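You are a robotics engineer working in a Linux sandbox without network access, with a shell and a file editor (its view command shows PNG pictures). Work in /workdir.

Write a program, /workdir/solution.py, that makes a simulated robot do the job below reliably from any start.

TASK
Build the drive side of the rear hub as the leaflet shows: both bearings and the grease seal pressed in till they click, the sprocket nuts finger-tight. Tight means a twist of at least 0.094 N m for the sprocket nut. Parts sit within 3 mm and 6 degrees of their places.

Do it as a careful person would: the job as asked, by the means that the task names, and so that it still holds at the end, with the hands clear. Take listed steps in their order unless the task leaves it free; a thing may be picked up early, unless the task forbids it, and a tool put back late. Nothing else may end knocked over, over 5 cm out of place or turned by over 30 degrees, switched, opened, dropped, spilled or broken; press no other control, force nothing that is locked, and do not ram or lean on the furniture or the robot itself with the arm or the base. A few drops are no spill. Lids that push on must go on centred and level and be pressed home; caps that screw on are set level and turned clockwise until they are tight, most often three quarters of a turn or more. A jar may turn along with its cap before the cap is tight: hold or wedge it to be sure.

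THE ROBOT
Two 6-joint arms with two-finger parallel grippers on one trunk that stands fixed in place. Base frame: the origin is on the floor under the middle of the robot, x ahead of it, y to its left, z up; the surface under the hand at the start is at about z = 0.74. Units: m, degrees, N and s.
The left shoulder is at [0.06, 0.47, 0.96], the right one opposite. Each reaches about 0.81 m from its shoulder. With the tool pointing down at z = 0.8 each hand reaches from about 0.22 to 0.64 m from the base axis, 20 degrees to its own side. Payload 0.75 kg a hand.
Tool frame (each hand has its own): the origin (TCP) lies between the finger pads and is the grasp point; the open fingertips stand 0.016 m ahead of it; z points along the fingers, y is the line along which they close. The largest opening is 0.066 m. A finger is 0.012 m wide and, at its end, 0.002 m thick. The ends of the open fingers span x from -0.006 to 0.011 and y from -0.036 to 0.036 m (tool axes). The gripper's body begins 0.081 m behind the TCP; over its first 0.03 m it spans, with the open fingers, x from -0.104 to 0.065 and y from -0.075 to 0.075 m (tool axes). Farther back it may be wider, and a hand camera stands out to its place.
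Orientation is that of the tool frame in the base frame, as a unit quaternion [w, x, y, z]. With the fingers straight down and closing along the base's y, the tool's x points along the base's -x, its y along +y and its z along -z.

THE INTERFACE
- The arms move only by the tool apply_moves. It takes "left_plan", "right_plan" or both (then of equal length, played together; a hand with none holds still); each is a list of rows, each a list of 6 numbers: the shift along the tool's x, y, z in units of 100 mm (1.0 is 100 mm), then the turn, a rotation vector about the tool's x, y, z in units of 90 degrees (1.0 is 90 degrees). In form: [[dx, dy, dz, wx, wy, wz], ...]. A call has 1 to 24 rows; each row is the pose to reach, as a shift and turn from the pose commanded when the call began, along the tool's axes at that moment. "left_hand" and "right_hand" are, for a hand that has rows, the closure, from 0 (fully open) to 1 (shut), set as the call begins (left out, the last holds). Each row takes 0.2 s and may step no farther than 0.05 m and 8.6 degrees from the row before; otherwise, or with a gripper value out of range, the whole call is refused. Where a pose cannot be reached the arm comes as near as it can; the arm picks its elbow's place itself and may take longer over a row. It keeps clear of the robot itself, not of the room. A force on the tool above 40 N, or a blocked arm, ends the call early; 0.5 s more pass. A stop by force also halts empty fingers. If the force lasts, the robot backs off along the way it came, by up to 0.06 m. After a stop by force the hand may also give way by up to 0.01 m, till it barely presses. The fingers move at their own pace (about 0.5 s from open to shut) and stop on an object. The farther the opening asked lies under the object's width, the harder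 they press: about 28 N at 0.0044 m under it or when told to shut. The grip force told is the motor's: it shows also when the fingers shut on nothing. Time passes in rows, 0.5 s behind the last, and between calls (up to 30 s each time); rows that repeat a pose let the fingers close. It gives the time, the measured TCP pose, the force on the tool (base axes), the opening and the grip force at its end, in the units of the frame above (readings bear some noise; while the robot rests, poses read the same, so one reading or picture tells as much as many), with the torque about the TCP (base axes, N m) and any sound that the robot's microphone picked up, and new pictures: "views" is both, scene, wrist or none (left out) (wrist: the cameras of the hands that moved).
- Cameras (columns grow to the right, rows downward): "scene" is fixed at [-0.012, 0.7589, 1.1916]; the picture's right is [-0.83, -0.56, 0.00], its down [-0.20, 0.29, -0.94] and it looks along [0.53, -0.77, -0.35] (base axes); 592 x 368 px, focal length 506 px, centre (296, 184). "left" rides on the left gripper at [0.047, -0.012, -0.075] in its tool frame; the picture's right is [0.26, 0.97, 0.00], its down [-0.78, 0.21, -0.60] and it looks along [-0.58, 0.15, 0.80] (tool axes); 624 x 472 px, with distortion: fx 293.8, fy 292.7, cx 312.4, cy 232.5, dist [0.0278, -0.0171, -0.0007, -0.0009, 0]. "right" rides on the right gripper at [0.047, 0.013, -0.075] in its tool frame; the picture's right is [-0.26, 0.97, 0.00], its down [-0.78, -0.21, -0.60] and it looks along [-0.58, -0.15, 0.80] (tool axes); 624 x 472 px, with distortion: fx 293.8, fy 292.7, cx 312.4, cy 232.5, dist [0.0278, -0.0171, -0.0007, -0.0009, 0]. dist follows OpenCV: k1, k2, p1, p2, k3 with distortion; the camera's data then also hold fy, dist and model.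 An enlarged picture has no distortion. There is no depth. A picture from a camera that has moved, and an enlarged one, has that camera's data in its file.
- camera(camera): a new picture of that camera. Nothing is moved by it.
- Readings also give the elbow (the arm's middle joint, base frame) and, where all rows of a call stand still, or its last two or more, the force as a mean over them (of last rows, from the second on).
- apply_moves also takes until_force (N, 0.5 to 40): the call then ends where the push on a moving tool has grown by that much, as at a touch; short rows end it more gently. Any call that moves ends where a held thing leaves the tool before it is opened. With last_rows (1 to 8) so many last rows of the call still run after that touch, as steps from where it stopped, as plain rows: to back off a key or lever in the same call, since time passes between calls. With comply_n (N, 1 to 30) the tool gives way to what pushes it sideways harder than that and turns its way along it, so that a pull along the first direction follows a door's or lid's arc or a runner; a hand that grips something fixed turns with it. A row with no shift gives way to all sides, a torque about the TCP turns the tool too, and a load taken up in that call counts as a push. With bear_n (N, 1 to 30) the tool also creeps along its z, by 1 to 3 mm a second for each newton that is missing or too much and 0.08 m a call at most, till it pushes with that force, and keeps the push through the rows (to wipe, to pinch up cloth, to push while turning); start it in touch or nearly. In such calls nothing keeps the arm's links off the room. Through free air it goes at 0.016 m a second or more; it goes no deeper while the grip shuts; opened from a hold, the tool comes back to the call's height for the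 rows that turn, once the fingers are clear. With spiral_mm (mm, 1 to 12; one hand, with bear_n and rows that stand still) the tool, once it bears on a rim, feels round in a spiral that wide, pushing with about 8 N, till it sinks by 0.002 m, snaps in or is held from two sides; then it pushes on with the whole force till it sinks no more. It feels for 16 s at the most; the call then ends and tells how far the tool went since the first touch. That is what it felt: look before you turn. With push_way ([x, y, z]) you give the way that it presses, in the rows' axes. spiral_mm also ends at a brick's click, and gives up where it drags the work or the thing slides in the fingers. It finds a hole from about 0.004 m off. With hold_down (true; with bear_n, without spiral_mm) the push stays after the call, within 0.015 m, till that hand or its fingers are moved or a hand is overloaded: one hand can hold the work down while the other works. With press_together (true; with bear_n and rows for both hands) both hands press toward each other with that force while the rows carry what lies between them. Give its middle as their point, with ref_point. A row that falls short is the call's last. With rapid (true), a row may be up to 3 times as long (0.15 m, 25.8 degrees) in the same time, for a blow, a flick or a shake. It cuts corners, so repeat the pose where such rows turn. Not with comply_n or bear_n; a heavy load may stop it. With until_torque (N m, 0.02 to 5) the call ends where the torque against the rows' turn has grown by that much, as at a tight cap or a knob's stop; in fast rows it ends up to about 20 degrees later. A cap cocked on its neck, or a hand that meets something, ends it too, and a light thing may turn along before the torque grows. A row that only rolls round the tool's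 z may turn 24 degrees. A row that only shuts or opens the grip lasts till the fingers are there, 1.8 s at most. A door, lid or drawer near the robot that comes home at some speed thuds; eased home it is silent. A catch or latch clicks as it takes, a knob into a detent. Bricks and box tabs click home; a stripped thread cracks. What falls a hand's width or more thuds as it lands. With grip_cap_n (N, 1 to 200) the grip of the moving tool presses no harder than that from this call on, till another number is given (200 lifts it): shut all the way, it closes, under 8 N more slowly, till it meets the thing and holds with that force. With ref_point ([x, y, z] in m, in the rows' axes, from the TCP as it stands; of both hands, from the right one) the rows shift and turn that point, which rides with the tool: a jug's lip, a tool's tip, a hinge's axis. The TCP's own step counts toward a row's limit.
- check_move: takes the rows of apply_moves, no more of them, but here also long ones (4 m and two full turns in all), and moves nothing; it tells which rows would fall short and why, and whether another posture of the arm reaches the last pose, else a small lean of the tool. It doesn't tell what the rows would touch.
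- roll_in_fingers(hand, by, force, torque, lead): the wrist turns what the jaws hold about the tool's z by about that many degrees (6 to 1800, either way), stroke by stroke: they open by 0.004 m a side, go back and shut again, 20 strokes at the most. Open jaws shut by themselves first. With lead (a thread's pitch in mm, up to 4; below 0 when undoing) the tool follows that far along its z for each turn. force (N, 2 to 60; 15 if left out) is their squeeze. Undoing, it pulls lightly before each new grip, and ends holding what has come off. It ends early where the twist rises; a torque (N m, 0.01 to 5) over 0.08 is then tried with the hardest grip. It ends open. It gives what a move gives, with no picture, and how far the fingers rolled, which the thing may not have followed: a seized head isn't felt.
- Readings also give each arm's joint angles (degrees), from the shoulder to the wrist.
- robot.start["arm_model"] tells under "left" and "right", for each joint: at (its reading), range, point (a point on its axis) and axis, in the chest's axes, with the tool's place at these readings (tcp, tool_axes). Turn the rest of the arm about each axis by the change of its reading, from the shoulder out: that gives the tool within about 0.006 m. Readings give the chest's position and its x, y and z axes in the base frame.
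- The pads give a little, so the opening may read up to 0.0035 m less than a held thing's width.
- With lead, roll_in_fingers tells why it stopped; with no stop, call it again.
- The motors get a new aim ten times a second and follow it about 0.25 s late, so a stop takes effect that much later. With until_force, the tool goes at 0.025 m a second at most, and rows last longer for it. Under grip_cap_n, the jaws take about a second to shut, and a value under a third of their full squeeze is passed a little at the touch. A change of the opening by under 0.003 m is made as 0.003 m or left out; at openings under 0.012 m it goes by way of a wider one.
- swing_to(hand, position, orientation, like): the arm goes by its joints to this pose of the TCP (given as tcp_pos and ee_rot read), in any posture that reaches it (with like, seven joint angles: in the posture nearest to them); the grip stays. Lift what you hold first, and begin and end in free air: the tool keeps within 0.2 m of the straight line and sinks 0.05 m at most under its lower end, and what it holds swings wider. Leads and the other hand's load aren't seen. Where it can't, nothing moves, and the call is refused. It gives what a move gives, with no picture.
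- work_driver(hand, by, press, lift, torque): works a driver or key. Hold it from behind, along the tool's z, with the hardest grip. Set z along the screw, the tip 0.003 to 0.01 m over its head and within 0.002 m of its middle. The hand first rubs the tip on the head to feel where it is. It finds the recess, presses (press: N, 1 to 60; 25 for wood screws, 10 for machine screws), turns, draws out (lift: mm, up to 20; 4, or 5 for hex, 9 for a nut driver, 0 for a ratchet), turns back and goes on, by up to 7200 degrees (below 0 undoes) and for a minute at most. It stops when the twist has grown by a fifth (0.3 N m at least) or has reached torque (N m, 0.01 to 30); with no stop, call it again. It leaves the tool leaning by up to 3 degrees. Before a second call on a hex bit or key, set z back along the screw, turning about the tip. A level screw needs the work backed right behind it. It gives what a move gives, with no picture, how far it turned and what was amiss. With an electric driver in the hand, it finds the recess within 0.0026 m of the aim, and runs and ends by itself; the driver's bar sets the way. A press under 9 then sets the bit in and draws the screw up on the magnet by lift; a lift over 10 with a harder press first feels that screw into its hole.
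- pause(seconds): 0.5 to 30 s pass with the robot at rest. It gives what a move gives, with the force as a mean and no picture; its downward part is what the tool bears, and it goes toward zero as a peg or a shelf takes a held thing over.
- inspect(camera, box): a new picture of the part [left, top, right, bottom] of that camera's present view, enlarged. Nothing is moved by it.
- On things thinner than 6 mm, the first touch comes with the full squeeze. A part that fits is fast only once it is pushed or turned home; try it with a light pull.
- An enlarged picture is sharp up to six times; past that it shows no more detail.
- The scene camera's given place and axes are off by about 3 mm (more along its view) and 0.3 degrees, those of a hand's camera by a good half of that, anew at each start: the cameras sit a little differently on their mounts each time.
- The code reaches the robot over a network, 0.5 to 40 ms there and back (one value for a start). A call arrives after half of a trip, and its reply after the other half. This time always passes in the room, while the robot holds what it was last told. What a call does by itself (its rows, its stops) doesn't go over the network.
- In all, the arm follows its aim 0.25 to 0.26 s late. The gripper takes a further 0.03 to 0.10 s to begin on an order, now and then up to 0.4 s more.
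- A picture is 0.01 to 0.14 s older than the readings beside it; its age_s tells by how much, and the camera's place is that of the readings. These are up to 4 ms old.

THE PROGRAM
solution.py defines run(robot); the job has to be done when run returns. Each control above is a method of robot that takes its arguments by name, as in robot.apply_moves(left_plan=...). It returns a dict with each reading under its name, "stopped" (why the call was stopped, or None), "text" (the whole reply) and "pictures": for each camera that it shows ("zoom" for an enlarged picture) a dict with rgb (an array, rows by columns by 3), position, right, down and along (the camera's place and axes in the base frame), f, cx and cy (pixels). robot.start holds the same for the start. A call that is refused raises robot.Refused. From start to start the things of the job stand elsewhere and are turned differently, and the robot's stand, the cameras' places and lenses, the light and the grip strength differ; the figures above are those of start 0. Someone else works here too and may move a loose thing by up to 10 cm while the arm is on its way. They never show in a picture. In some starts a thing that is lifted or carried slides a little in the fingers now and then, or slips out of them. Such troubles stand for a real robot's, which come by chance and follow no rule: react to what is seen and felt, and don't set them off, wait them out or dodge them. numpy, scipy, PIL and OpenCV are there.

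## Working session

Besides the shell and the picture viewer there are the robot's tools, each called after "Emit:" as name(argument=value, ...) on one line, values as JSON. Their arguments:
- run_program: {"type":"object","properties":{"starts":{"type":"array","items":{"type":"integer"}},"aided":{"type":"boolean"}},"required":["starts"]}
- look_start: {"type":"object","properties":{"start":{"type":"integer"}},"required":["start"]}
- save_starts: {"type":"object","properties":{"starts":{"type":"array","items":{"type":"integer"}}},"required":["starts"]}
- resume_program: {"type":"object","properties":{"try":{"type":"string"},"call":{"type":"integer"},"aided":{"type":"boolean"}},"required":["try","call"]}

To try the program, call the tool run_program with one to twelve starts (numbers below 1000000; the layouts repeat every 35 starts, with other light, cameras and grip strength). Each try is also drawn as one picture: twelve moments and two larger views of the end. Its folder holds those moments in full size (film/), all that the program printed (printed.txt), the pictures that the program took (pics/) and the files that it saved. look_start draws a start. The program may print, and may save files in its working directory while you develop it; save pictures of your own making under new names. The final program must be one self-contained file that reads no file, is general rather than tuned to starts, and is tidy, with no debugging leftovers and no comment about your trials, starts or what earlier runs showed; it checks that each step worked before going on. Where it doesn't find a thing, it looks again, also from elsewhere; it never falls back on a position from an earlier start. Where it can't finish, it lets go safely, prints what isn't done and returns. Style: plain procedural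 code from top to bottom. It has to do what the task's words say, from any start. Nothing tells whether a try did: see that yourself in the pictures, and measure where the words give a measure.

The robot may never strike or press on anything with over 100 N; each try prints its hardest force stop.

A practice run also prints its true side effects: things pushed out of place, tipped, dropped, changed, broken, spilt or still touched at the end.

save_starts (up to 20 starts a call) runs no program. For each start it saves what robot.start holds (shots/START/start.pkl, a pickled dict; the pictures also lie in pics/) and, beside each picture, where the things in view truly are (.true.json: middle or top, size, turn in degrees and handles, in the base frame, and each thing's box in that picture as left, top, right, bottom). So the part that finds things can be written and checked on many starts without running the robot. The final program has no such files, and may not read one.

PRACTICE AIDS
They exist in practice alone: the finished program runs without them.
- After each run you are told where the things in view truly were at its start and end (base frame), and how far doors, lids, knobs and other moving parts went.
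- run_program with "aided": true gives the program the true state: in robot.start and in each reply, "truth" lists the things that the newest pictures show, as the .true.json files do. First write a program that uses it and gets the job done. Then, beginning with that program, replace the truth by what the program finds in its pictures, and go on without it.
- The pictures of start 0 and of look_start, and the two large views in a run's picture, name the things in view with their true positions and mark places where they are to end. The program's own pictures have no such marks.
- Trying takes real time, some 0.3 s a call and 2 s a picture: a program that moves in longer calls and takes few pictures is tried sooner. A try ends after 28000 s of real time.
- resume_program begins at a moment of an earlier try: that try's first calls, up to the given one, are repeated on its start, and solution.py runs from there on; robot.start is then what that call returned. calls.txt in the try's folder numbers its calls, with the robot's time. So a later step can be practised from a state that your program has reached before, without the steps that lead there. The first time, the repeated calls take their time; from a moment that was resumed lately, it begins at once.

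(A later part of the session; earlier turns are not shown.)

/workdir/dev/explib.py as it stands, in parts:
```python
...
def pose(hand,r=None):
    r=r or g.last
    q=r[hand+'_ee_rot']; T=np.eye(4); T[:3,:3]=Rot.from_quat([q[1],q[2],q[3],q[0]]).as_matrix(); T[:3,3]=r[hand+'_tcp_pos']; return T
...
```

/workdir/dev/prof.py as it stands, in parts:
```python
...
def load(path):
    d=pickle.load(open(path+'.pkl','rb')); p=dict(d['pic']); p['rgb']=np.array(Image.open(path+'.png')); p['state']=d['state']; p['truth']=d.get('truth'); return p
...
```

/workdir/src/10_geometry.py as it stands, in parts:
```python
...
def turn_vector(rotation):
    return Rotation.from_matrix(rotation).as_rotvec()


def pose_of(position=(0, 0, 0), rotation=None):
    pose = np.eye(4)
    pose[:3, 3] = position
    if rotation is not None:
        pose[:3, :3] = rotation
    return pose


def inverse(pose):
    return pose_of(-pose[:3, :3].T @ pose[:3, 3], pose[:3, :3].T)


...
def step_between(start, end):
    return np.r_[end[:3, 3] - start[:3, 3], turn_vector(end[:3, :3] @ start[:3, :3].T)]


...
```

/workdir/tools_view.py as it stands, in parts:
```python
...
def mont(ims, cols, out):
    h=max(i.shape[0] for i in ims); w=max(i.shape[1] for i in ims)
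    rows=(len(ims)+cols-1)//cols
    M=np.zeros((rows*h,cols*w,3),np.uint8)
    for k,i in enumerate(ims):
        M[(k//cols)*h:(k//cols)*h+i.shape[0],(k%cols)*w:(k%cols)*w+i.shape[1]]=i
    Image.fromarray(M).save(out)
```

```bash
cd /workdir; ls runs/004_start7 runs/005_start0 start0/pics pics | head -120; cat tools_view.py dev/cam.py; cat shots/0/pics/*.true.json | head -c 1500; ls shots/0 shots/0/pics
```

```text
pics:
m.png
m2.png
m_scene.png

runs/004_start7:
calls.txt
film
film.png
hub_a.pkl
hub_a.png
hub_b.pkl
hub_b.png
hub_c.pkl
hub_c.png
lf0.pkl
lf0.png
lf1.pkl
lf1.png
lf2.pkl
lf2.png
lf3.pkl
lf3.png
lf4.pkl
lf4.png
lf5.pkl
lf5.png
lf6.pkl
lf6.png
lf7.pkl
lf7.png
lf8.pkl
lf8.png
log.pkl
pics
printed.txt
solution.py

runs/005_start0:
axle_collar1.pkl
axle_collar1.png
calls.txt
carrier_bearing1.pkl
carrier_bearing1.png
cush_rubber1.pkl
cush_rubber1.png
cush_rubber2.pkl
cush_rubber2.png
distance_tube1.pkl
distance_tube1.png
driver1.pkl
driver1.png
film
film.png
flanged_sleeve1.pkl
flanged_sleeve1.png
full.pkl
full.png
grease_seal1.pkl
grease_seal1.png
hub1.pkl
hub1.png
hub_bearing1.pkl
hub_bearing1.png
hublow1.pkl
hublow1.png
log.pkl
pics
printed.txt
rear_sprocket1.pkl
rear_sprocket1.png
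sealing_ring1.pkl
sealing_ring1.png
solution.py
sprocket_carrier1.pkl
sprocket_carrier1.png
sprocket_nut1.pkl
sprocket_nut1.png
sprocket_nut2.pkl
sprocket_nut2.png

start0/pics:
000_left.json
000_left.png
000_right.json
000_right.png
000_scene.json
000_scene.png
import pickle, sys, numpy as np, cv2, json
from PIL import Image
def mont(ims, cols, out):
    h=max(i.shape[0] for i in ims); w=max(i.shape[1] for i in ims)
    rows=(len(ims)+cols-1)//cols
    M=np.zeros((rows*h,cols*w,3),np.uint8)
    for k,i in enumerate(ims):
        M[(k//cols)*h:(k//cols)*h+i.shape[0],(k%cols)*w:(k%cols)*w+i.shape[1]]=i
    Image.fromarray(M).save(out)
import numpy as np, cv2, pickle
from PIL import Image
np.set_printoptions(precision=4, suppress=True, linewidth=200)
def K(p): return np.array([[p['f'],0,p['cx']],[0,p.get('fy',p['f']),p['cy']],[0,0,1.]])
def Rc(p): return np.array([p['right'],p['down'],p['along']]).T
def ray(p,uv):
    uv=np.array(uv,float).reshape(-1,1,2)
    n=cv2.undistortPoints(uv,K(p),np.array(p.get('dist',np.zeros(5)),float)).reshape(-1,2)
    return np.c_[n,np.ones(len(n))]@Rc(p).T
def onz(p,uv,z):
    d=ray(p,uv); o=np.array(p['position']); return o+d*((z-o[2])/d[:,2])[:,None]
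def proj(p,X):
    X=(np.array(X,float).reshape(-1,3)-p['position'])@Rc(p)
    return cv2.projectPoints(X,np.zeros(3),np.zeros(3),K(p),np.array(p.get('dist',np.zeros(5)),float))[0].reshape(-1,2)
def ortho(p,img,z,x0,x1,y0,y1,res):
    xs=np.arange(x1,x0,-res); ys=np.arange(y1,y0,-res)
    X,Y=np.meshgrid(xs,ys,indexing='ij')
    uv=proj(p,np.c_[X.ravel(),Y.ravel(),np.full(X.size,z)]).reshape(X.shape+(2,)).astype(np.float32)
    return cv2.remap(img,uv[...,0],uv[...,1],cv2.INTER_LINEAR)
{"time_s": 0.0, "things": [{"name": "distance tube", "centre": [0.63, 0.356, 0.772], "size": [0.02, 0.02, 0.047], "yaw": -63.0, "tilt": 0, "foot_top_z": [0.749, 0.796], "box": [344, 263, 356, 290]}, {"name": "sealing ring", "centre": [0.6, 0.3, 0.765], "size": [0.053, 0.053, 0.003], "yaw": -90.0, "tilt": 0, "foot_top_z": [0.763, 0.766], "box": [309, 239, 341, 264]}, {"name": "cush rubber", "centre": [0.46, 0.147, 0.759], "size": [0.028, 0.076, 0.02], "yaw": 121.0, "tilt": 0, "foot_top_z": [0.749, 0.769], "box": [233, 111, 266, 171]}, {"name": "cush rubber", "centre": [0.473, 0.337, 0.759], "size": [0.028, 0.076, 0.02], "yaw": -98.0, "tilt": 0, "foot_top_z": [0.749, 0.769], "box": [364, 169, 399, 216]}, {"name": "cush rubber", "centre": [0.503, 0.24, 0.759], "size": [0.028, 0.076, 0.02], "yaw": 101.0, "tilt": 0, "foot_top_z": [0.749, 0.769], "box": [297, 164, 319, 215]}, {"name": "cush rubber", "centre": [0.393, 0.245, 0.759], "size": [0.028, 0.076, 0.02], "yaw": 92.0, "tilt": 0, "foot_top_z": [0.749, 0.769], "box": [323, 84, 354, 148]}, {"name": "flanged sleeve", "centre": [0.356, 0.146, 0.756], "size": [0.023, 0.023, 0.014], "yaw": -144.0, "tilt": 0, "foot_top_z": [0.749, 0.763], "box": [259, 41, 281, 65]}, {"name": "sprocket carrier", "centre": [0.575, -0.185, 0.769], "size": [0.125, 0.125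, 0.04], "yaw": -90.0, "tilt": 0, "foot_top_z": [0.749, 0.789], "box": [-16, 96, 45, 160]}, {"name": "axle collar", "centre": [0.346, 0.085, 0.759], "size": [0.024, 0.024, 0.02], "yaw": 13shots/0:
pics
start.pkl

shots/0/pics:
000_left.json
000_left.png
000_left.true.json
000_right.json
000_right.png
000_right.true.json
000_scene.json
000_scene.png
000_scene.true.json
```

View /workdir/start0/pics/000_scene.png

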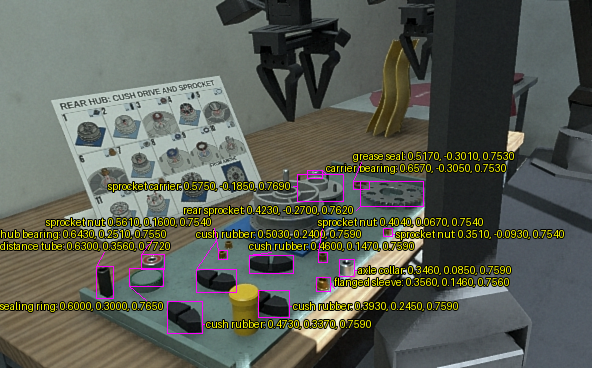

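```bash
cd /workdir; python3 -c "
from tools_view import *
ims=[np.array(Image.open(f'runs/004_start7/lf{i}.png').convert('RGB')) for i in range(9)]
print([i.shape for i in ims])
mont(ims,3,'pics/m.png')
import glob
fs=sorted(glob.glob('runs/005_start0/*1.png'))
print(fs)
ims=[np.array(Image.open(f).convert('RGB')) for f in fs]
print([i.shape for i in ims])
ims=[cv2.resize(i,(444,int(444*i.shape[0]/i.shape[1]))) for i in ims]
mont(ims,4,'pics/m2.png')
"
```

```text
[(368, 592, 3), (368, 592, 3), (368, 592, 3), (368, 592, 3), (368, 592, 3), (368, 592, 3), (368, 592, 3), (368, 592, 3), (368, 592, 3)]
['runs/005_start0/axle_collar1.png', 'runs/005_start0/carrier_bearing1.png', 'runs/005_start0/cush_rubber1.png', 'runs/005_start0/distance_tube1.png', 'runs/005_start0/driver1.png', 'runs/005_start0/flanged_sleeve1.png', 'runs/005_start0/grease_seal1.png', 'runs/005_start0/hub1.png', 'runs/005_start0/hub_bearing1.png', 'runs/005_start0/hublow1.png', 'runs/005_start0/rear_sprocket1.png', 'runs/005_start0/sealing_ring1.png', 'runs/005_start0/sprocket_carrier1.png', 'runs/005_start0/sprocket_nut1.png']
[(368, 592, 3), (368, 592, 3), (368, 592, 3), (368, 592, 3), (368, 592, 3), (368, 592, 3), (368, 592, 3), (368, 592, 3), (368, 592, 3), (368, 592, 3), (368, 592, 3), (368, 592, 3), (368, 592, 3), (368, 592, 3)]
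```

View /workdir/pics/m.png

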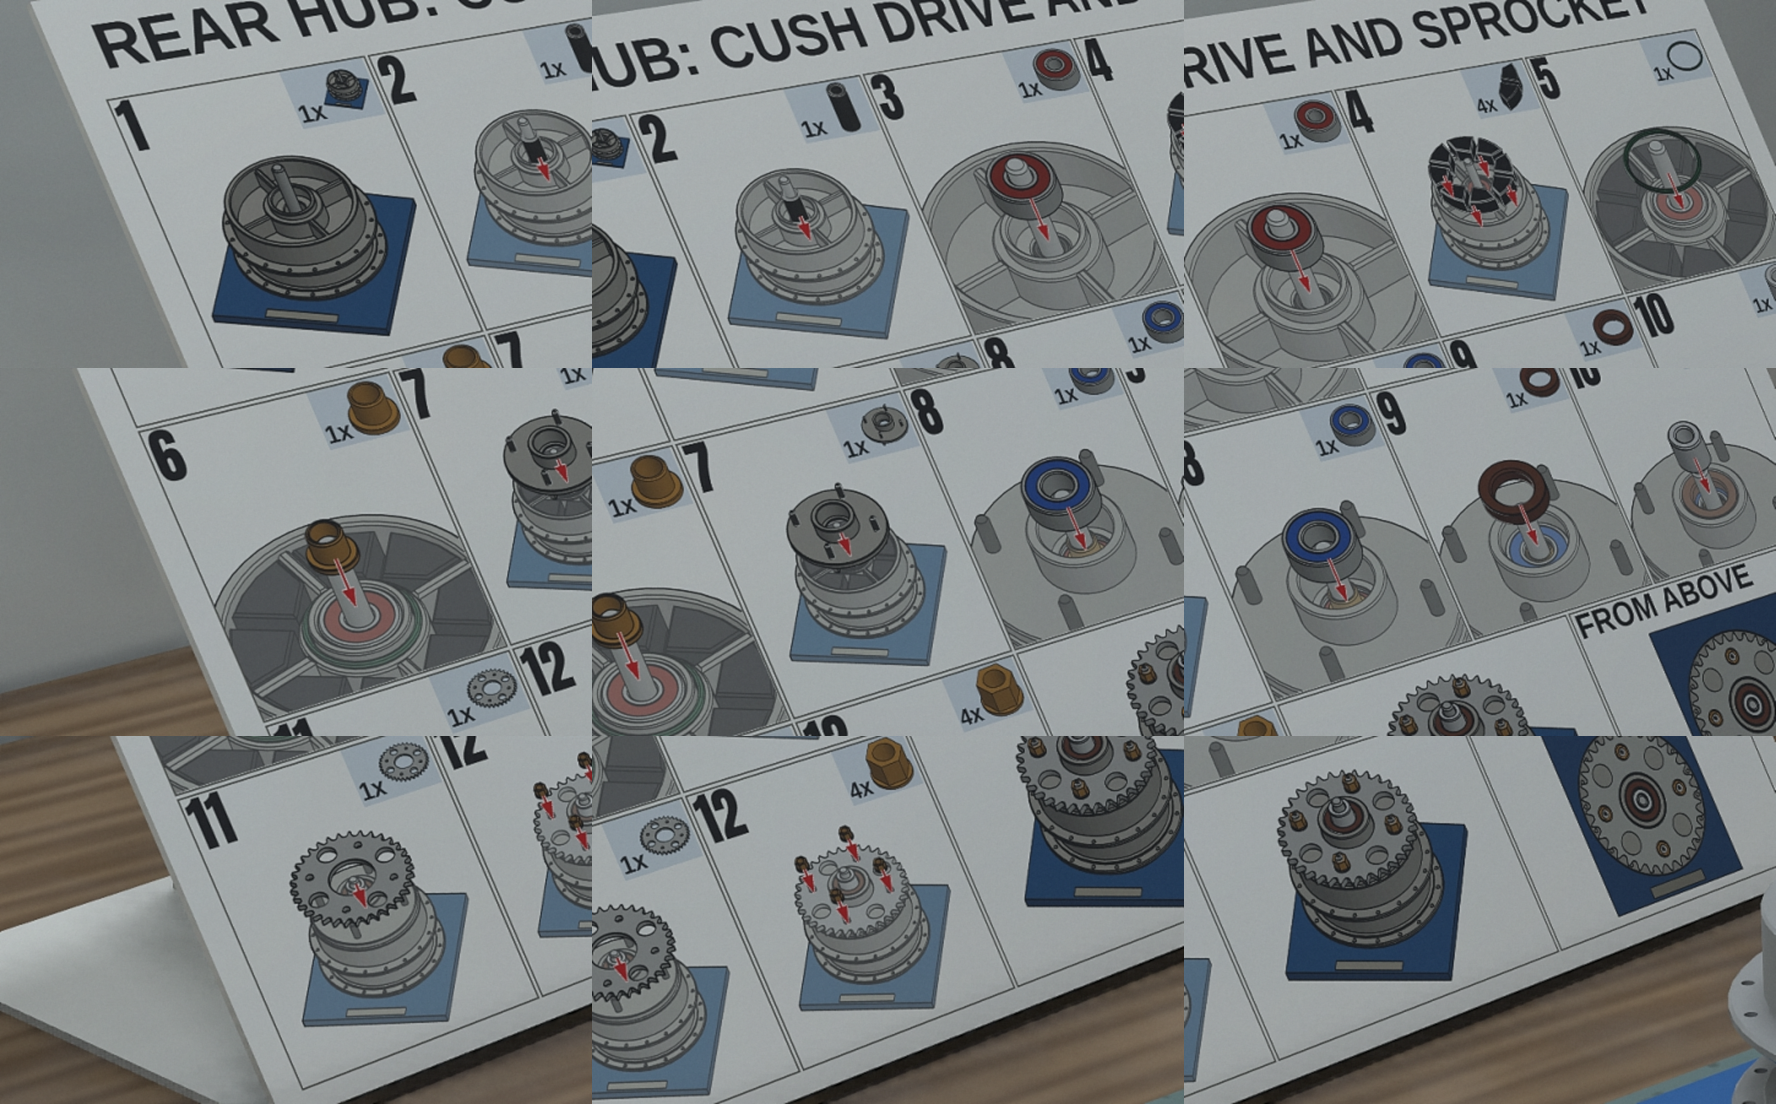

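View /workdir/pics/m2.png

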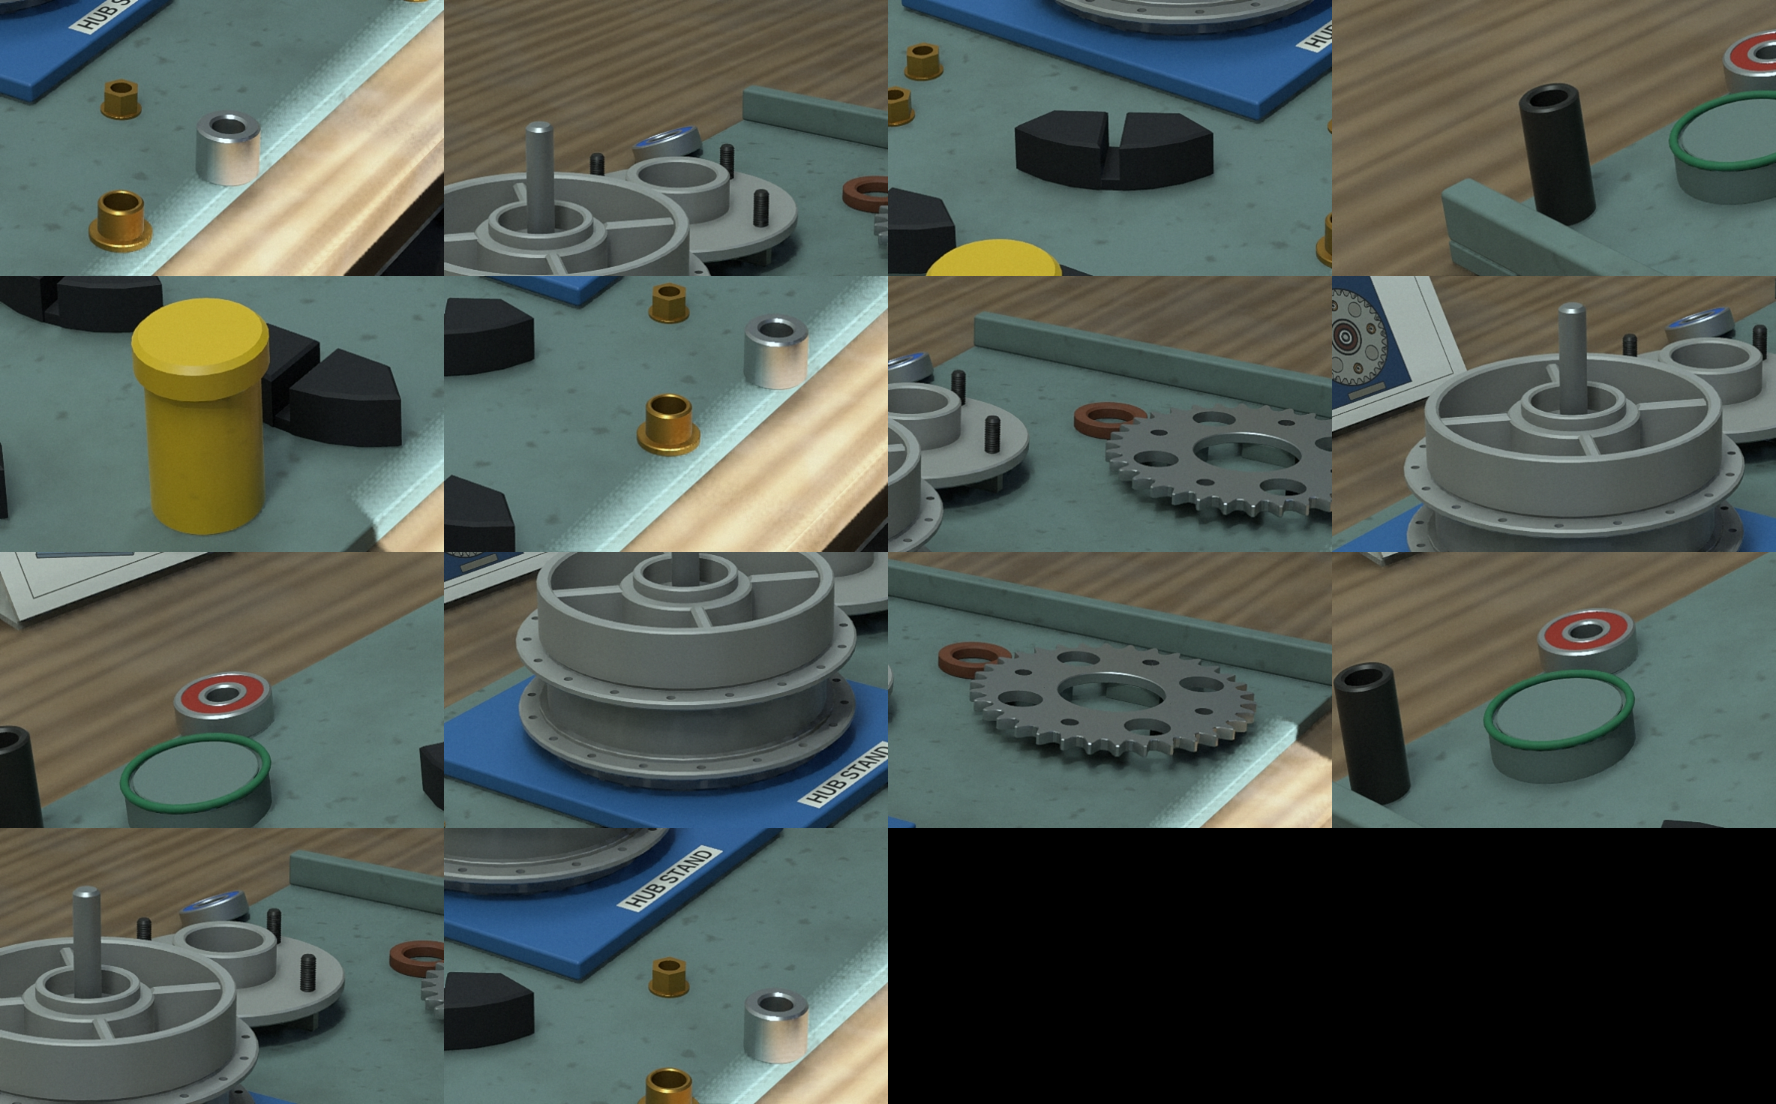

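```bash
cd /workdir; python3 -c "
import pickle,numpy as np
for s in (0,7):
    d=pickle.load(open(f'shots/{s}/start.pkl','rb'))
    if s==0: print([k for k in d])
    for h in ('left','right')[:2 if s==0 else 1]:
        print(h,d['arm_model'][h])
    print({k:v for k,v in d.items() if 'chest' in k})
L=pickle.load(open('runs/006_start0/log.pkl','rb'))
print(len(L)); print(L[5][2]['text']); print({k:v for k,v in L[5][2].items() if k!='text'})
"
```

```text
['stopped', 'text', 'time_s', 'left_tcp_pos', 'left_ee_rot', 'left_wrist_force', 'left_wrist_torque', 'left_finger_gap', 'left_gripper_force', 'left_joint angles', 'left_elbow', 'right_tcp_pos', 'right_ee_rot', 'right_wrist_force', 'right_wrist_torque', 'right_finger_gap', 'right_gripper_force', 'right_joint angles', 'right_elbow', 'chest position', 'chest axes', 'pictures', 'arm_model']
left {'at': [40.2, 5.73, 0.0, 82.52, -0.05, 92.7, 40.07], 'range': [[-175.0, 175.0], [-104.0, 70.0], [0.0, 0.0], [2.0, 178.0], [-175.0, 175.0], [-105.0, 126.0], [-175.0, 175.0]], 'point': [[0.06, 0.47, -0.048], [0.06, 0.47, 0.0], [0.06, 0.47, 0.0], [0.1281, 0.4124, 0.2926], [0.2808, 0.2834, 0.2987], [0.3571, 0.2189, 0.3017], [0.3559, 0.2201, 0.197]], 'axis': [[0.0, 0.0, -1.0], [0.6455, 0.7638, 0.0], [0.0, 0.0, 0.0], [0.6455, 0.7638, 0.0], [-0.7634, 0.6452, -0.0305], [0.6455, 0.7638, 0.001], [0.012, -0.0114, 0.9999]], 'slides': [False, False, False, False, False, False, False], 'tcp': [0.3548, 0.2212, 0.102], 'tool_axes': [[-0.9999, 0.0014, 0.0112], [0.0015, 0.9999, 0.0114], [-0.0112, 0.0114, -0.9999]]}
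right {'at': [61.54, 24.65, 0.0, 50.42, 0.09, 105.72, 61.15], 'range': [[-175.0, 175.0], [-104.0, 70.0], [0.0, 0.0], [2.0, 178.0], [-175.0, 175.0], [-105.0, 126.0], [-175.0, 175.0]], 'point': [[0.06, -0.47, -0.0481], [0.06, -0.47, 0.0], [0.06, -0.47, 0.0], [0.1454, -0.3124, 0.2478], [0.2375, -0.1425, 0.2993], [0.2836, -0.0576, 0.3251], [0.2828, -0.0588, 0.2204]], 'axis': [[0.0, 0.0, 1.0], [-0.8791, 0.4766, 0.0], [0.0, 0.0, 0.0], [-0.8791, 0.4766, 0.0], [0.4605, 0.8495, 0.2576], [-0.8793, 0.4762, 0.0015], [-0.0079, -0.0115, -0.9999]], 'slides': [False, False, False, False, False, False, False], 'tcp': [0.2821, -0.0599, 0.1254], 'tool_axes': [[-1.0, -0.0064, 0.0072], [-0.0065, 0.9999, -0.0114], [-0.0071, -0.0114, -0.9999]]}
{'chest position': [0.0002, 0.0001, 0.9601], 'chest axes': [[1.0, 0.0004, 0.0], [-0.0004, 1.0, 0.0], [0.0, 0.0, 1.0]]}
left {'at': [20.2, -11.13, 0.0, 103.11, -0.03, 88.85, 20.13], 'range': [[-175.0, 175.0], [-104.0, 70.0], [0.0, 0.0], [2.0, 178.0], [-175.0, 175.0], [-105.0, 126.0], [-175.0, 175.0]], 'point': [[0.06, 0.47, -0.048], [0.06, 0.47, 0.0], [0.06, 0.47, 0.0], [0.0605, 0.4698, 0.3059], [0.2481, 0.4008, 0.2989], [0.3419, 0.3663, 0.2955], [0.3404, 0.3669, 0.1907]], 'axis': [[0.0, 0.0, -1.0], [0.3453, 0.9385, 0.0], [0.0, 0.0, 0.0], [0.3453, 0.9385, 0.0], [-0.9379, 0.3451, 0.0346], [0.3453, 0.9385, 0.0005], [0.0135, -0.0055, 0.9999]], 'slides': [False, False, False, False, False, False, False], 'tcp': [0.3392, 0.3674, 0.0958], 'tool_axes': [[-0.9999, 0.0003, 0.0127], [0.0004, 1.0, 0.0055], [-0.0127, 0.0055, -0.9999]]}
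{'chest position': [0.0, 0.0001, 0.9598], 'chest axes': [[1.0, 0.0, 0.0], [0.0, 1.0, 0.0], [0.0, 0.0, 1.0]]}
56
time_s: 7.0
left_tcp_pos: [0.4299, 0.143, 0.9088]
left_ee_rot: [0.151, 0.336, 0.928, -0.055]
left_wrist_force: [7.2, -5.7, -0.5]
left_wrist_torque: [0.07, 0.22, 0.03]
left_finger_gap: 0.066
left_gripper_force: 0.0
left_joint angles: [41.7, 19.7, 0.0, 94.7, -0.9, 47.1, 2.4]
left_elbow: [0.1771, 0.365, 1.222]
right_tcp_pos: [0.2818, -0.0601, 1.0858]
right_ee_rot: [-0.004, -0.004, 1.0, -0.006]
right_wrist_force: [-1.8, -3.8, -2.6]
right_wrist_torque: [0.12, -0.05, 0.04]
right_finger_gap: 0.066
right_gripper_force: 0.2
right_joint angles: [61.6, 24.7, 0.0, 50.3, 0.1, 105.9, 61.1]
right_elbow: [0.1452, -0.312, 1.2079]
left joints allow a turn about the tool's z of: [170.0, -170.0]
chest position: [0.0002, 0.0001, 0.9601]
chest axes: [[1.0, 0.0, 0.0], [0.0, 1.0, 0.0], [0.0, 0.0, 1.0]]
{'stopped': None, 'time_s': 7.0, 'left_tcp_pos': [0.4299, 0.143, 0.9088], 'left_ee_rot': [0.151, 0.336, 0.928, -0.055], 'left_wrist_force': [7.2, -5.7, -0.5], 'left_wrist_torque': [0.07, 0.22, 0.03], 'left_finger_gap': 0.066, 'left_gripper_force': 0.0, 'left_joint angles': [41.7, 19.7, 0.0, 94.7, -0.9, 47.1, 2.4], 'left_elbow': [0.1771, 0.365, 1.222], 'right_tcp_pos': [0.2818, -0.0601, 1.0858], 'right_ee_rot': [-0.004, -0.004, 1.0, -0.006], 'right_wrist_force': [-1.8, -3.8, -2.6], 'right_wrist_torque': [0.12, -0.05, 0.04], 'right_finger_gap': 0.066, 'right_gripper_force': 0.2, 'right_joint angles': [61.6, 24.7, 0.0, 50.3, 0.1, 105.9, 61.1], 'right_elbow': [0.1452, -0.312, 1.2079], "left joints allow a turn about the tool's z of": [170.0, -170.0], 'chest position': [0.0002, 0.0001, 0.9601], 'chest axes': [[1.0, 0.0, 0.0], [0.0, 1.0, 0.0], [0.0, 0.0, 1.0]]}
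```

```bash
cd /workdir; python3 -c "
import pickle
print(pickle.load(open('runs/005_start0/hub1.pkl','rb'))['pic'])
print(pickle.load(open('runs/005_start0/full.pkl','rb'))['pic'])
import glob
print(sorted(glob.glob('runs/007_start0/*.pkl')))
print(pickle.load(open('runs/008_start14/left03.pkl','rb'))['pic'])
"
cat > src/50_arm.py <<'EOF'


# ---------------------------------------------------------------- the arms' geometry

HANDS = ("left", "right")
LOW_JOINTS = np.array([-175, -90, 10, -170, 12, -168]) * DEG
HIGH_JOINTS = np.array([175, 80, 160, 170, 122, 168]) * DEG


def spin(axis, angles):
    """Rotation matrices about the y (1) or z (2) axis, for any array of angles."""
    i, j = (2, 0) if axis == 1 else (0, 1)
    result = np.zeros(np.shape(angles) + (3, 3))
    result[..., axis, axis] = 1
    result[..., i, i] = result[..., j, j] = np.cos(angles)
    result[..., j, i] = np.sin(angles)
    result[..., i, j] = -result[..., j, i]
    return result


def links_of(arm, joints):
    """Elbow, wrist, tool pose and joint axes. The joints are waist, shoulder, elbow, forearm, wrist and hand."""
    waist, shoulder, elbow, forearm, wrist, hand = np.moveaxis(np.asarray(joints, float), -1, 0)
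    plane = spin(2, waist)
    upper, lower = plane @ spin(1, shoulder), plane @ spin(1, shoulder + elbow)
    rolled = lower @ spin(2, forearm)
    tool = np.zeros(plane.shape[:-2] + (4, 4))
    tool[..., :3, :3] = rolled @ spin(1, wrist) @ spin(2, hand)
    at_elbow = arm.shoulder + arm.lengths[0] * upper[..., 2]
    at_wrist = at_elbow + arm.lengths[1] * lower[..., 2]
    tool[..., :3, 3] = at_wrist + arm.lengths[2] * tool[..., :3, 2]
    tool[..., 3, 3] = 1
    axes = np.stack([plane[..., 2], plane[..., 1], plane[..., 1], lower[..., 2], rolled[..., 1], tool[..., :3, 2]], -2)
    return at_elbow, at_wrist, tool, axes


def tool_at(arm, joints):
    return links_of(arm, joints)[2]


def jacobian(arm, joints, point=None):
    """Shift (of the TCP or another point of the hand) and turn per turn of each joint."""
    elbow, wrist, tool, axes = links_of(arm, joints)
    pivots = np.array([arm.shoulder, arm.shoulder, elbow, wrist, wrist, wrist])
    return np.c_[np.cross(axes, (tool[:3, 3] if point is None else point) - pivots), axes].T


def joints_for(arm, tools):
    """The joint angles for any array of tool poses; out of reach they leave the joints' ranges."""
    upper, lower, hand = arm.lengths
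    reach = tools[..., :3, 3] - hand * tools[..., :3, 2] - arm.shoulder
    waist = np.arctan2(reach[..., 1], reach[..., 0])
    elbow = np.arccos(np.clip(((reach ** 2).sum(-1) - upper ** 2 - lower ** 2) / (2 * upper * lower), -1, 1))
    shoulder = (np.arctan2(np.hypot(reach[..., 0], reach[..., 1]), reach[..., 2])
                - np.arctan2(lower * np.sin(elbow), upper + lower * np.cos(elbow)))
    rest = np.swapaxes(spin(2, waist) @ spin(1, shoulder + elbow), -1, -2) @ tools[..., :3, :3]
    return np.stack([waist, shoulder, elbow, np.arctan2(rest[..., 1, 2], rest[..., 0, 2]),
                     np.arccos(np.clip(rest[..., 2, 2], -1, 1)), np.arctan2(rest[..., 2, 1], -rest[..., 2, 0])], -1)


def joint_margin(joints):
    return np.minimum(joints - LOW_JOINTS, HIGH_JOINTS - joints).min(-1)


def read_pose(reply, hand):
    w, x, y, z = reply[hand + "_ee_rot"]
    return pose_of(reply[hand + "_tcp_pos"], Rotation.from_quat([x, y, z, w]).as_matrix())


def new_arm(start, hand):
    model = start["arm_model"][hand]
    points = np.array(model["point"] + [model["tcp"]])[[1, 3, 5, 7]]
    arm = SimpleNamespace(hand=hand, shoulder=points[0] + start["chest position"],
                          lengths=np.linalg.norm(np.diff(points, axis=0), axis=1))
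    joints = joints_for(arm, pose_of(model["tcp"] + np.array(start["chest position"]),
                                     Rotation.from_matrix(np.array(model["tool_axes"]).T).as_matrix()))
    arm.signs = np.sign((links_of(arm, joints)[3] * np.delete(model["axis"], 2, 0)).sum(1))
    arm.zeros = joints - arm.signs * np.delete(model["at"], 2) * DEG
    return arm


def read_joints(arm, reply):
    """The joint angles, refined by the finer reading of the tool's pose."""
    joints = arm.zeros + arm.signs * np.delete(reply[arm.hand + "_joint angles"], 2) * DEG
    weights = np.r_[np.ones(3) / (0.1 * MM), np.ones(3) / (0.05 * DEG)]
    slopes = jacobian(arm, joints) * weights[:, None]
    miss = step_between(tool_at(arm, joints), read_pose(reply, arm.hand)) * weights
    return joints + np.linalg.solve(slopes.T @ slopes + np.eye(6) / (0.035 * DEG) ** 2, slopes.T @ miss)
EOF
cat > /tmp/t.py <<'EOF'
import sys; sys.path.insert(0,'/workdir/dev')
from dv import *
for s in (0,7,3):
    d=pickle.load(open(f'/workdir/shots/{s}/start.pkl','rb'))
    for h in HANDS:
        a=new_arm(d,h); q=read_joints(a,d)
        print(a.shoulder,a.lengths,a.signs,a.zeros/DEG,q/DEG)
L=pickle.load(open('/workdir/runs/006_start0/log.pkl','rb'))
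d=pickle.load(open(f'/workdir/shots/0/start.pkl','rb')); a=new_arm(d,'left'); b=new_arm(d,'right')
E=[];Q=[];P=[]
for n,k,r,t in L:
    if 'left_tcp_pos' in r:
        j=a.zeros+a.signs*np.delete(r['left_joint angles'],2)*DEG
        E.append(step_between(tool_at(a,j),read_pose(r,'left'))); Q.append(read_joints(b,r)); P.append(r['right_tcp_pos']+r['right_joint angles']+r['right_wrist_force'])
E=np.array(E); print(E.mean(0)*1000,E.std(0)*1000); print(np.array(Q).std(0)/DEG); print(np.array(P)[::6])
EOF
python3 /tmp/t.py
```

```text
{'position': array([-0.012 ,  0.7589,  1.1916]), 'right': array([-0.8252, -0.5648,  0.    ]), 'down': array([-0.198 ,  0.2893, -0.9365]), 'along': array([ 0.5289, -0.7729, -0.3505]), 'f': 3049.8, 'cx': 380.5, 'cy': 126.7, 'age_s': 0.028}
{'position': array([-0.012 ,  0.7589,  1.1916]), 'right': array([-0.8252, -0.5648,  0.    ]), 'down': array([-0.198 ,  0.2893, -0.9365]), 'along': array([ 0.5289, -0.7729, -0.3505]), 'f': 505.5, 'cx': 296.0, 'cy': 184.0, 'age_s': 0.021}
['runs/007_start0/gd0.pkl', 'runs/007_start0/gd0z.pkl', 'runs/007_start0/gx0.7.pkl', 'runs/007_start0/gx0.7z.pkl', 'runs/007_start0/gx0.pkl', 'runs/007_start0/gx0z.pkl', 'runs/007_start0/gx1.pkl', 'runs/007_start0/gx1z.pkl', 'runs/007_start0/gy0.pkl', 'runs/007_start0/gy0z.pkl', 'runs/007_start0/gy1.pkl', 'runs/007_start0/gy1z.pkl', 'runs/007_start0/log.pkl', 'runs/007_start0/own0.7.pkl', 'runs/007_start0/own0.pkl', 'runs/007_start0/own1.pkl']
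{'position': array([0.3944, 0.0743, 1.0772]), 'right': array([-2.000e-04,  9.974e-01, -7.300e-02]), 'down': array([0.6441, 0.056 , 0.7628]), 'along': array([ 0.7649, -0.0469, -0.6425]), 'f': 293.8, 'cx': 312.4, 'cy': 232.5, 'fy': 292.7, 'dist': array([ 0.0278, -0.0171, -0.0007, -0.0009,  0.    ]), 'model': 'radial', 'age_s': 0.034}
[0.0602 0.4701 0.9601] [0.3059 0.2999 0.1997] [-1.  1.  1. -1.  1. -1.] [ -0.0072  11.2102 -11.1953   0.0353  -0.0533  -0.0509] [-40.2515  16.916   71.3468   0.1286  92.6582 -40.1448]
[ 0.0602 -0.4699  0.9601] [0.3058 0.3    0.1997] [1. 1. 1. 1. 1. 1.] [  0.0012  11.2154 -11.2079  -0.0418  -0.0279   0.0344] [ 61.5508  35.8511  39.2463   0.0768 105.7091  61.1273]
[0.06   0.4701 0.9598] [0.3059 0.3    0.1997] [-1.  1.  1. -1.  1. -1.] [ -0.0072  11.202  -11.1958   0.0145  -0.0445  -0.0584] [-20.1855   0.0711  91.8654   0.0434  88.843  -20.1678]
[ 0.06   -0.4699  0.9598] [0.3059 0.3    0.1997] [1. 1. 1. 1. 1. 1.] [  0.0067  11.2181 -11.2015  -0.0437  -0.0327   0.04  ] [ 62.9749  44.9237  28.4082   0.0422 107.578   62.7082]
[0.0599 0.47   0.9601] [0.3058 0.3    0.1997] [-1.  1.  1. -1.  1. -1.] [ -0.0078  11.2288 -11.2402   0.0255  -0.0275  -0.0483] [-37.8282   6.9417  77.3514  -0.0514  96.4531 -37.7388]
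[ 0.0599 -0.47    0.9601] [0.3058 0.3    0.1997] [1. 1. 1. 1. 1. 1.] [  0.0057  11.2362 -11.2306  -0.0385  -0.0291   0.0489] [ 55.4687  45.744   33.3816   0.0362 101.8752  55.1434]
[-0.1934 -0.1906 -0.1898 -0.4027  0.6706  0.1032] [0.2068 0.2595 0.2805 1.1111 0.961  1.2883]
[0.0145 0.0221 0.0538 0.0055 0.0314 0.0364]
[[  0.2818  -0.0602   1.0855  61.5     24.6      0.      50.4      0.1    105.8     61.1     -3.2     -4.3     -3.8   ]
 [  0.2818  -0.0601   1.0858  61.6     24.7      0.      50.3      0.1    105.9     61.1     -1.2     -3.      -2.6   ]
 [  0.2818  -0.0599   1.086   61.6     24.7      0.      50.3      0.1    105.9     61.1     -0.7     -2.6     -2.    ]
 [  0.2818  -0.0598   1.086   61.6     24.7      0.      50.2      0.1    105.9     61.1     -0.1     -2.6     -1.7   ]
 [  0.2818  -0.0598   1.086   61.6     24.7      0.      50.2      0.1    105.9     61.2     -0.3     -0.7     -0.6   ]
 [  0.2817  -0.0598   1.086   61.6     24.7      0.      50.2      0.1    105.9     61.2      0.2     -1.5     -0.5   ]
 [  0.2817  -0.0598   1.086   61.6     24.7      0.      50.2      0.1    105.9     61.2     -0.1     -0.4      0.2   ]
 [  0.2817  -0.0598   1.086   61.6     24.7      0.      50.2      0.1    105.9     61.2     -1.      -0.2      0.    ]
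 [  0.2817  -0.0598   1.086   61.6     24.7      0.      50.2      0.1    106.      61.2      0.       0.7      0.1   ]
 [  0.2817  -0.0597   1.086   61.6     24.7      0.      50.2      0.1    106.      61.2     -0.2      0.1     -0.2   ]]
```

```bash
cd /workdir
cat > solution.py <<'EOF'
import sys; sys.path.insert(0,'/workdir/dev')
from dv import *
def run(robot):
    rng=np.random.default_rng(1)
    arms=[new_arm(robot.start,h) for h in HANDS]
    cmd=[read_joints(a,robot.start) for a in arms]
    log=[]; t0=time.time()
    def go(qs,hold=0):
        n=1
        for a,c,q in zip(arms,cmd,qs):
            T=tool_at(a,c+np.linspace(0,1,41)[:,None]*(q-c))
            st=np.array([step_between(T[i],T[i+1]) for i in range(40)])
            n=max(n,math.ceil(np.linalg.norm(st[:,:3],axis=1).max()*40/0.04),math.ceil(np.linalg.norm(st[:,3:],axis=1).max()*40/(7.5*DEG)))
        if n+hold>24:
            go([(c+q)/2 for c,q in zip(cmd,qs)]); return go(qs,hold)
        k={}
        for a,c,q in zip(arms,cmd,qs):
            D=inverse(tool_at(a,c))@tool_at(a,c+np.minimum(np.arange(1,n+hold+1)/n,1)[:,None]*(q-c))
            k[a.hand+'_plan']=[list(map(float,np.r_[d[:3,3]*10,turn_vector(d[:3,:3])/(90*DEG)])) for d in D]
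        t=time.time(); r=robot.apply_moves(views='none',**k)
        cmd[:]=[np.array(q) for q in qs]
        log.append(dict(cmd=np.array(cmd),read=np.array([read_joints(a,r) for a in arms]),n=n,hold=hold,t=r['time_s'],real=time.time()-t,stop=r['stopped'],F=np.array([r[h+'_wrist_force']+r[h+'_wrist_torque'] for h in HANDS])))
    def swing(qs):
        for a,q in zip(arms,qs):
            T=tool_at(a,q); x,y,z,w=Rotation.from_matrix(T[:3,:3]).as_quat()
            r=robot.swing_to(hand=a.hand,position=[float(v) for v in T[:3,3]],orientation=[float(v) for v in (w,x,y,z)])
        cmd[:]=[np.array(q) for q in qs]
        log.append(dict(cmd=np.array(cmd),read=np.array([read_joints(a,r) for a in arms]),n=-1,hold=0,t=r['time_s'],real=0,stop=r['stopped'],F=np.array([r[h+'_wrist_force']+r[h+'_wrist_torque'] for h in HANDS])))
    mirror=np.array([-1,1,1,-1,1,-1])
    def sample_pose():
        while True:
            q=np.array([rng.uniform(-25,5),rng.uniform(10,75),rng.uniform(14,110),rng.uniform(-60,60),rng.uniform(25,110),rng.uniform(-90,90)])*DEG
            T=tool_at(arms[0],q)
            if 0.87<T[2,3]<1.05 and T[2,2]<-0.6 and T[1,3]>0.17 and 0.3<T[0,3] and (T[0,3]<0.6 or T[1,3]>0.5) and T[0,3]<0.75: return q
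    first=True
    for b in range(12):
        q=sample_pose(); qs=[q,q*mirror]
        if first: swing(qs); first=False
        else: go(qs)
        go(qs)
        for size in (3,3,3,3,1,1,0.3,0.3,0.3,0.1,0.1,0.1):
            s=rng.choice([-1,1],6) if size>=1 else s
            d=s*size*DEG*rng.uniform(0.7,1,6)
            if size==3: q1=q+d
            else: q1=q1+d
            go([q1,q1*mirror])
    pickle.dump(log,open('log.pkl','wb')); print('real',time.time()-t0,len(log),[l['stop'] for l in log if l['stop']])
EOF
```

```text
(no output)
```

Emit:
run_program(starts=[0,7,13])

```text
start 0: the program ran to its end; ended at 158 s after 169 calls; force stops 0; side effects: none; picture: runs/009_start0/film.png
truly, at the start (base frame, m): distance tube middle [0.63, 0.356, 0.772], turned -63.0 degrees; sealing ring middle [0.6, 0.3, 0.765], turned -90.0 degrees; cush rubber middle [0.46, 0.147, 0.759], turned 121.0 degrees; cush rubber middle [0.473, 0.337, 0.759], turned -98.0 degrees; cush rubber middle [0.503, 0.24, 0.759], turned 101.0 degrees; cush rubber middle [0.393, 0.245, 0.759], turned 92.0 degrees; flanged sleeve middle [0.356, 0.146, 0.756], turned -144.0 degrees; sprocket carrier middle [0.575, -0.185, 0.769], turned -90.0 degrees; axle collar middle [0.346, 0.085, 0.759], turned 138.0 degrees; rear sprocket middle [0.423, -0.27, 0.762], turned -90.0 degrees; hub bearing middle [0.643, 0.251, 0.755], turned 49.0 degrees; carrier bearing middle [0.657, -0.305, 0.753], turned -119.0 degrees; grease seal middle [0.517, -0.301, 0.753], turned 2.0 degrees; sprocket nut middle [0.404, 0.067, 0.754], turned -90.0 degrees; sprocket nut middle [0.351, -0.093, 0.754], turned -132.0 degrees; sprocket nut middle [0.561, 0.16, 0.754], turned -86.0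 degrees
truly, at the end (base frame, m): distance tube middle [0.63, 0.356, 0.772], turned -63.0 degrees; sealing ring middle [0.6, 0.3, 0.765], turned -90.0 degrees; cush rubber middle [0.46, 0.147, 0.759], turned 121.0 degrees; cush rubber middle [0.473, 0.337, 0.759], turned -98.0 degrees; cush rubber middle [0.503, 0.24, 0.759], turned 101.0 degrees; cush rubber middle [0.393, 0.245, 0.759], turned 92.0 degrees; flanged sleeve middle [0.356, 0.146, 0.756], turned -144.0 degrees; sprocket carrier middle [0.575, -0.185, 0.769], turned -90.0 degrees; axle collar middle [0.346, 0.085, 0.759], turned 138.0 degrees; rear sprocket middle [0.423, -0.27, 0.762], turned -90.0 degrees; hub bearing middle [0.643, 0.251, 0.755], turned 49.0 degrees; carrier bearing middle [0.657, -0.305, 0.753], turned -119.0 degrees; grease seal middle [0.517, -0.301, 0.753], turned 2.0 degrees; sprocket nut middle [0.404, 0.067, 0.754], turned -90.0 degrees; sprocket nut middle [0.561, 0.16, 0.754], turned -86.0 degrees; sprocket nut middle [0.577, 0.124, 0.754], turned 99.0 degrees
real 97.45663499832153 168 []

start 7: the program ran to its end; ended at 157 s after 169 calls; force stops 0; side effects: none; picture: runs/009_start7/film.png
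truly, at the start (base frame, m): distance tube middle [0.5, 0.465, 0.772], turned -2.0 degrees; sealing ring middle [0.65, 0.45, 0.765], turned -90.0 degrees; cush rubber middle [0.565, 0.293, 0.759], turned -106.0 degrees; cush rubber middle [0.379, 0.268, 0.755], turned -3.0 degrees; cush rubber middle [0.587, 0.487, 0.759], turned -5.0 degrees; cush rubber middle [0.429, 0.511, 0.759], turned 68.0 degrees; flanged sleeve middle [0.428, 0.185, 0.756], turned 43.0 degrees; sprocket carrier middle [0.625, -0.035, 0.769], turned -90.0 degrees; axle collar middle [0.452, 0.278, 0.759], turned 133.0 degrees; rear sprocket middle [0.473, -0.12, 0.762], turned -90.0 degrees; hub bearing middle [0.659, 0.32, 0.755], turned -179.0 degrees; carrier bearing middle [0.5, -0.004, 0.755], turned 46.0 degrees; grease seal middle [0.618, -0.174, 0.753], turned -74.0 degrees; sprocket nut middle [0.456, 0.053, 0.754], turned -148.0 degrees; sprocket nut middle [0.396, 0.375, 0.754], turned 81.0 degrees; sprocket nut middle [0.532, 0.417, 0.754], turned 24.0 degrees
truly, at the end (base frame, m): distance tube middle [0.5, 0.465, 0.772], turned -2.0 degrees; sealing ring middle [0.65, 0.45, 0.765], turned -90.0 degrees; cush rubber middle [0.565, 0.293, 0.759], turned -106.0 degrees; cush rubber middle [0.379, 0.268, 0.755], turned -3.0 degrees; cush rubber middle [0.587, 0.487, 0.759], turned -5.0 degrees; cush rubber middle [0.429, 0.511, 0.759], turned 68.0 degrees; flanged sleeve middle [0.428, 0.185, 0.756], turned 43.0 degrees; sprocket carrier middle [0.625, -0.035, 0.769], turned -90.0 degrees; axle collar middle [0.452, 0.278, 0.759], turned 133.0 degrees; rear sprocket middle [0.473, -0.12, 0.762], turned -90.0 degrees; hub bearing middle [0.659, 0.32, 0.755], turned -179.0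 degrees; carrier bearing middle [0.5, -0.004, 0.755], turned 46.0 degrees; grease seal middle [0.618, -0.174, 0.753], turned -74.0 degrees; sprocket nut middle [0.456, 0.053, 0.754], turned -148.0 degrees; sprocket nut middle [0.396, 0.375, 0.754], turned 81.0 degrees; sprocket nut middle [0.532, 0.417, 0.754], turned 24.0 degrees
real 94.40138864517212 168 []

start 13: the program ran to its end; ended at 157 s after 169 calls; force stops 0; side effects: none; picture: runs/009_start13/film.png
truly, at the start (base frame, m): distance tube middle [0.378, 0.374, 0.772], turned -67.0 degrees; sealing ring middle [0.55, 0.5, 0.765], turned -90.0 degrees; cush rubber middle [0.276, 0.36, 0.756], turned 141.0 degrees; cush rubber middle [0.552, 0.399, 0.759], turned -2.0 degrees; cush rubber middle [0.469, 0.422, 0.759], turned -24.0 degrees; cush rubber middle [0.51, 0.56, 0.759], turned 80.0 degrees; flanged sleeve middle [0.284, 0.124, 0.753], turned 49.0 degrees; sprocket carrier middle [0.525, 0.015, 0.769], turned -90.0 degrees; axle collar middle [0.408, 0.545, 0.759], turned 60.0 degrees; rear sprocket middle [0.373, -0.07, 0.762], turned -90.0 degrees; hub bearing middle [0.584, 0.559, 0.755], turned 98.0 degrees; carrier bearing middle [0.506, -0.091, 0.755], turned 104.0 degrees; grease seal middle [0.474, -0.237, 0.744], turned 92.0 degrees; sprocket nut middle [0.423, 0.36, 0.754], turned 101.0 degrees; sprocket nut middle [0.377, 0.444, 0.754], turned 146.0 degrees; sprocket nut middle [0.53, 0.333, 0.754], turned -79.0 degrees
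truly, at the end (base frame, m): distance tube middle [0.378, 0.374, 0.772], turned -67.0 degrees; sealing ring middle [0.55, 0.5, 0.765], turned -90.0 degrees; cush rubber middle [0.276, 0.36, 0.756], turned 141.0 degrees; cush rubber middle [0.552, 0.399, 0.759], turned -2.0 degrees; cush rubber middle [0.469, 0.422, 0.759], turned -24.0 degrees; cush rubber middle [0.51, 0.56, 0.759], turned 80.0 degrees; flanged sleeve middle [0.284, 0.124, 0.753], turned 49.0 degrees; sprocket carrier middle [0.525, 0.015, 0.769], turned -90.0 degrees; axle collar middle [0.408, 0.545, 0.759], turned 60.0 degrees; rear sprocket middle [0.373, -0.07, 0.762], turned -90.0 degrees; hub bearing middle [0.584, 0.559, 0.755], turned 98.0 degrees; carrier bearing middle [0.506, -0.091, 0.755], turned 104.0 degrees; sprocket nut middle [0.423, 0.36, 0.754], turned 101.0 degrees; sprocket nut middle [0.377, 0.444, 0.754], turned 146.0 degrees; sprocket nut middle [0.53, 0.333, 0.754], turned -79.0 degrees; sprocket nut middle [0.438, 0.068, 0.754], turned -54.0 degrees
real 97.67572593688965 168 []
```

```bash
ls /workdir/runs
```

```text
002_start0
003_start0
004_start7
005_start0
005_start2
005_start5
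005_start7
006_start0
007_start0
008_start14
008_start16
009_start0
009_start13
009_start7
```

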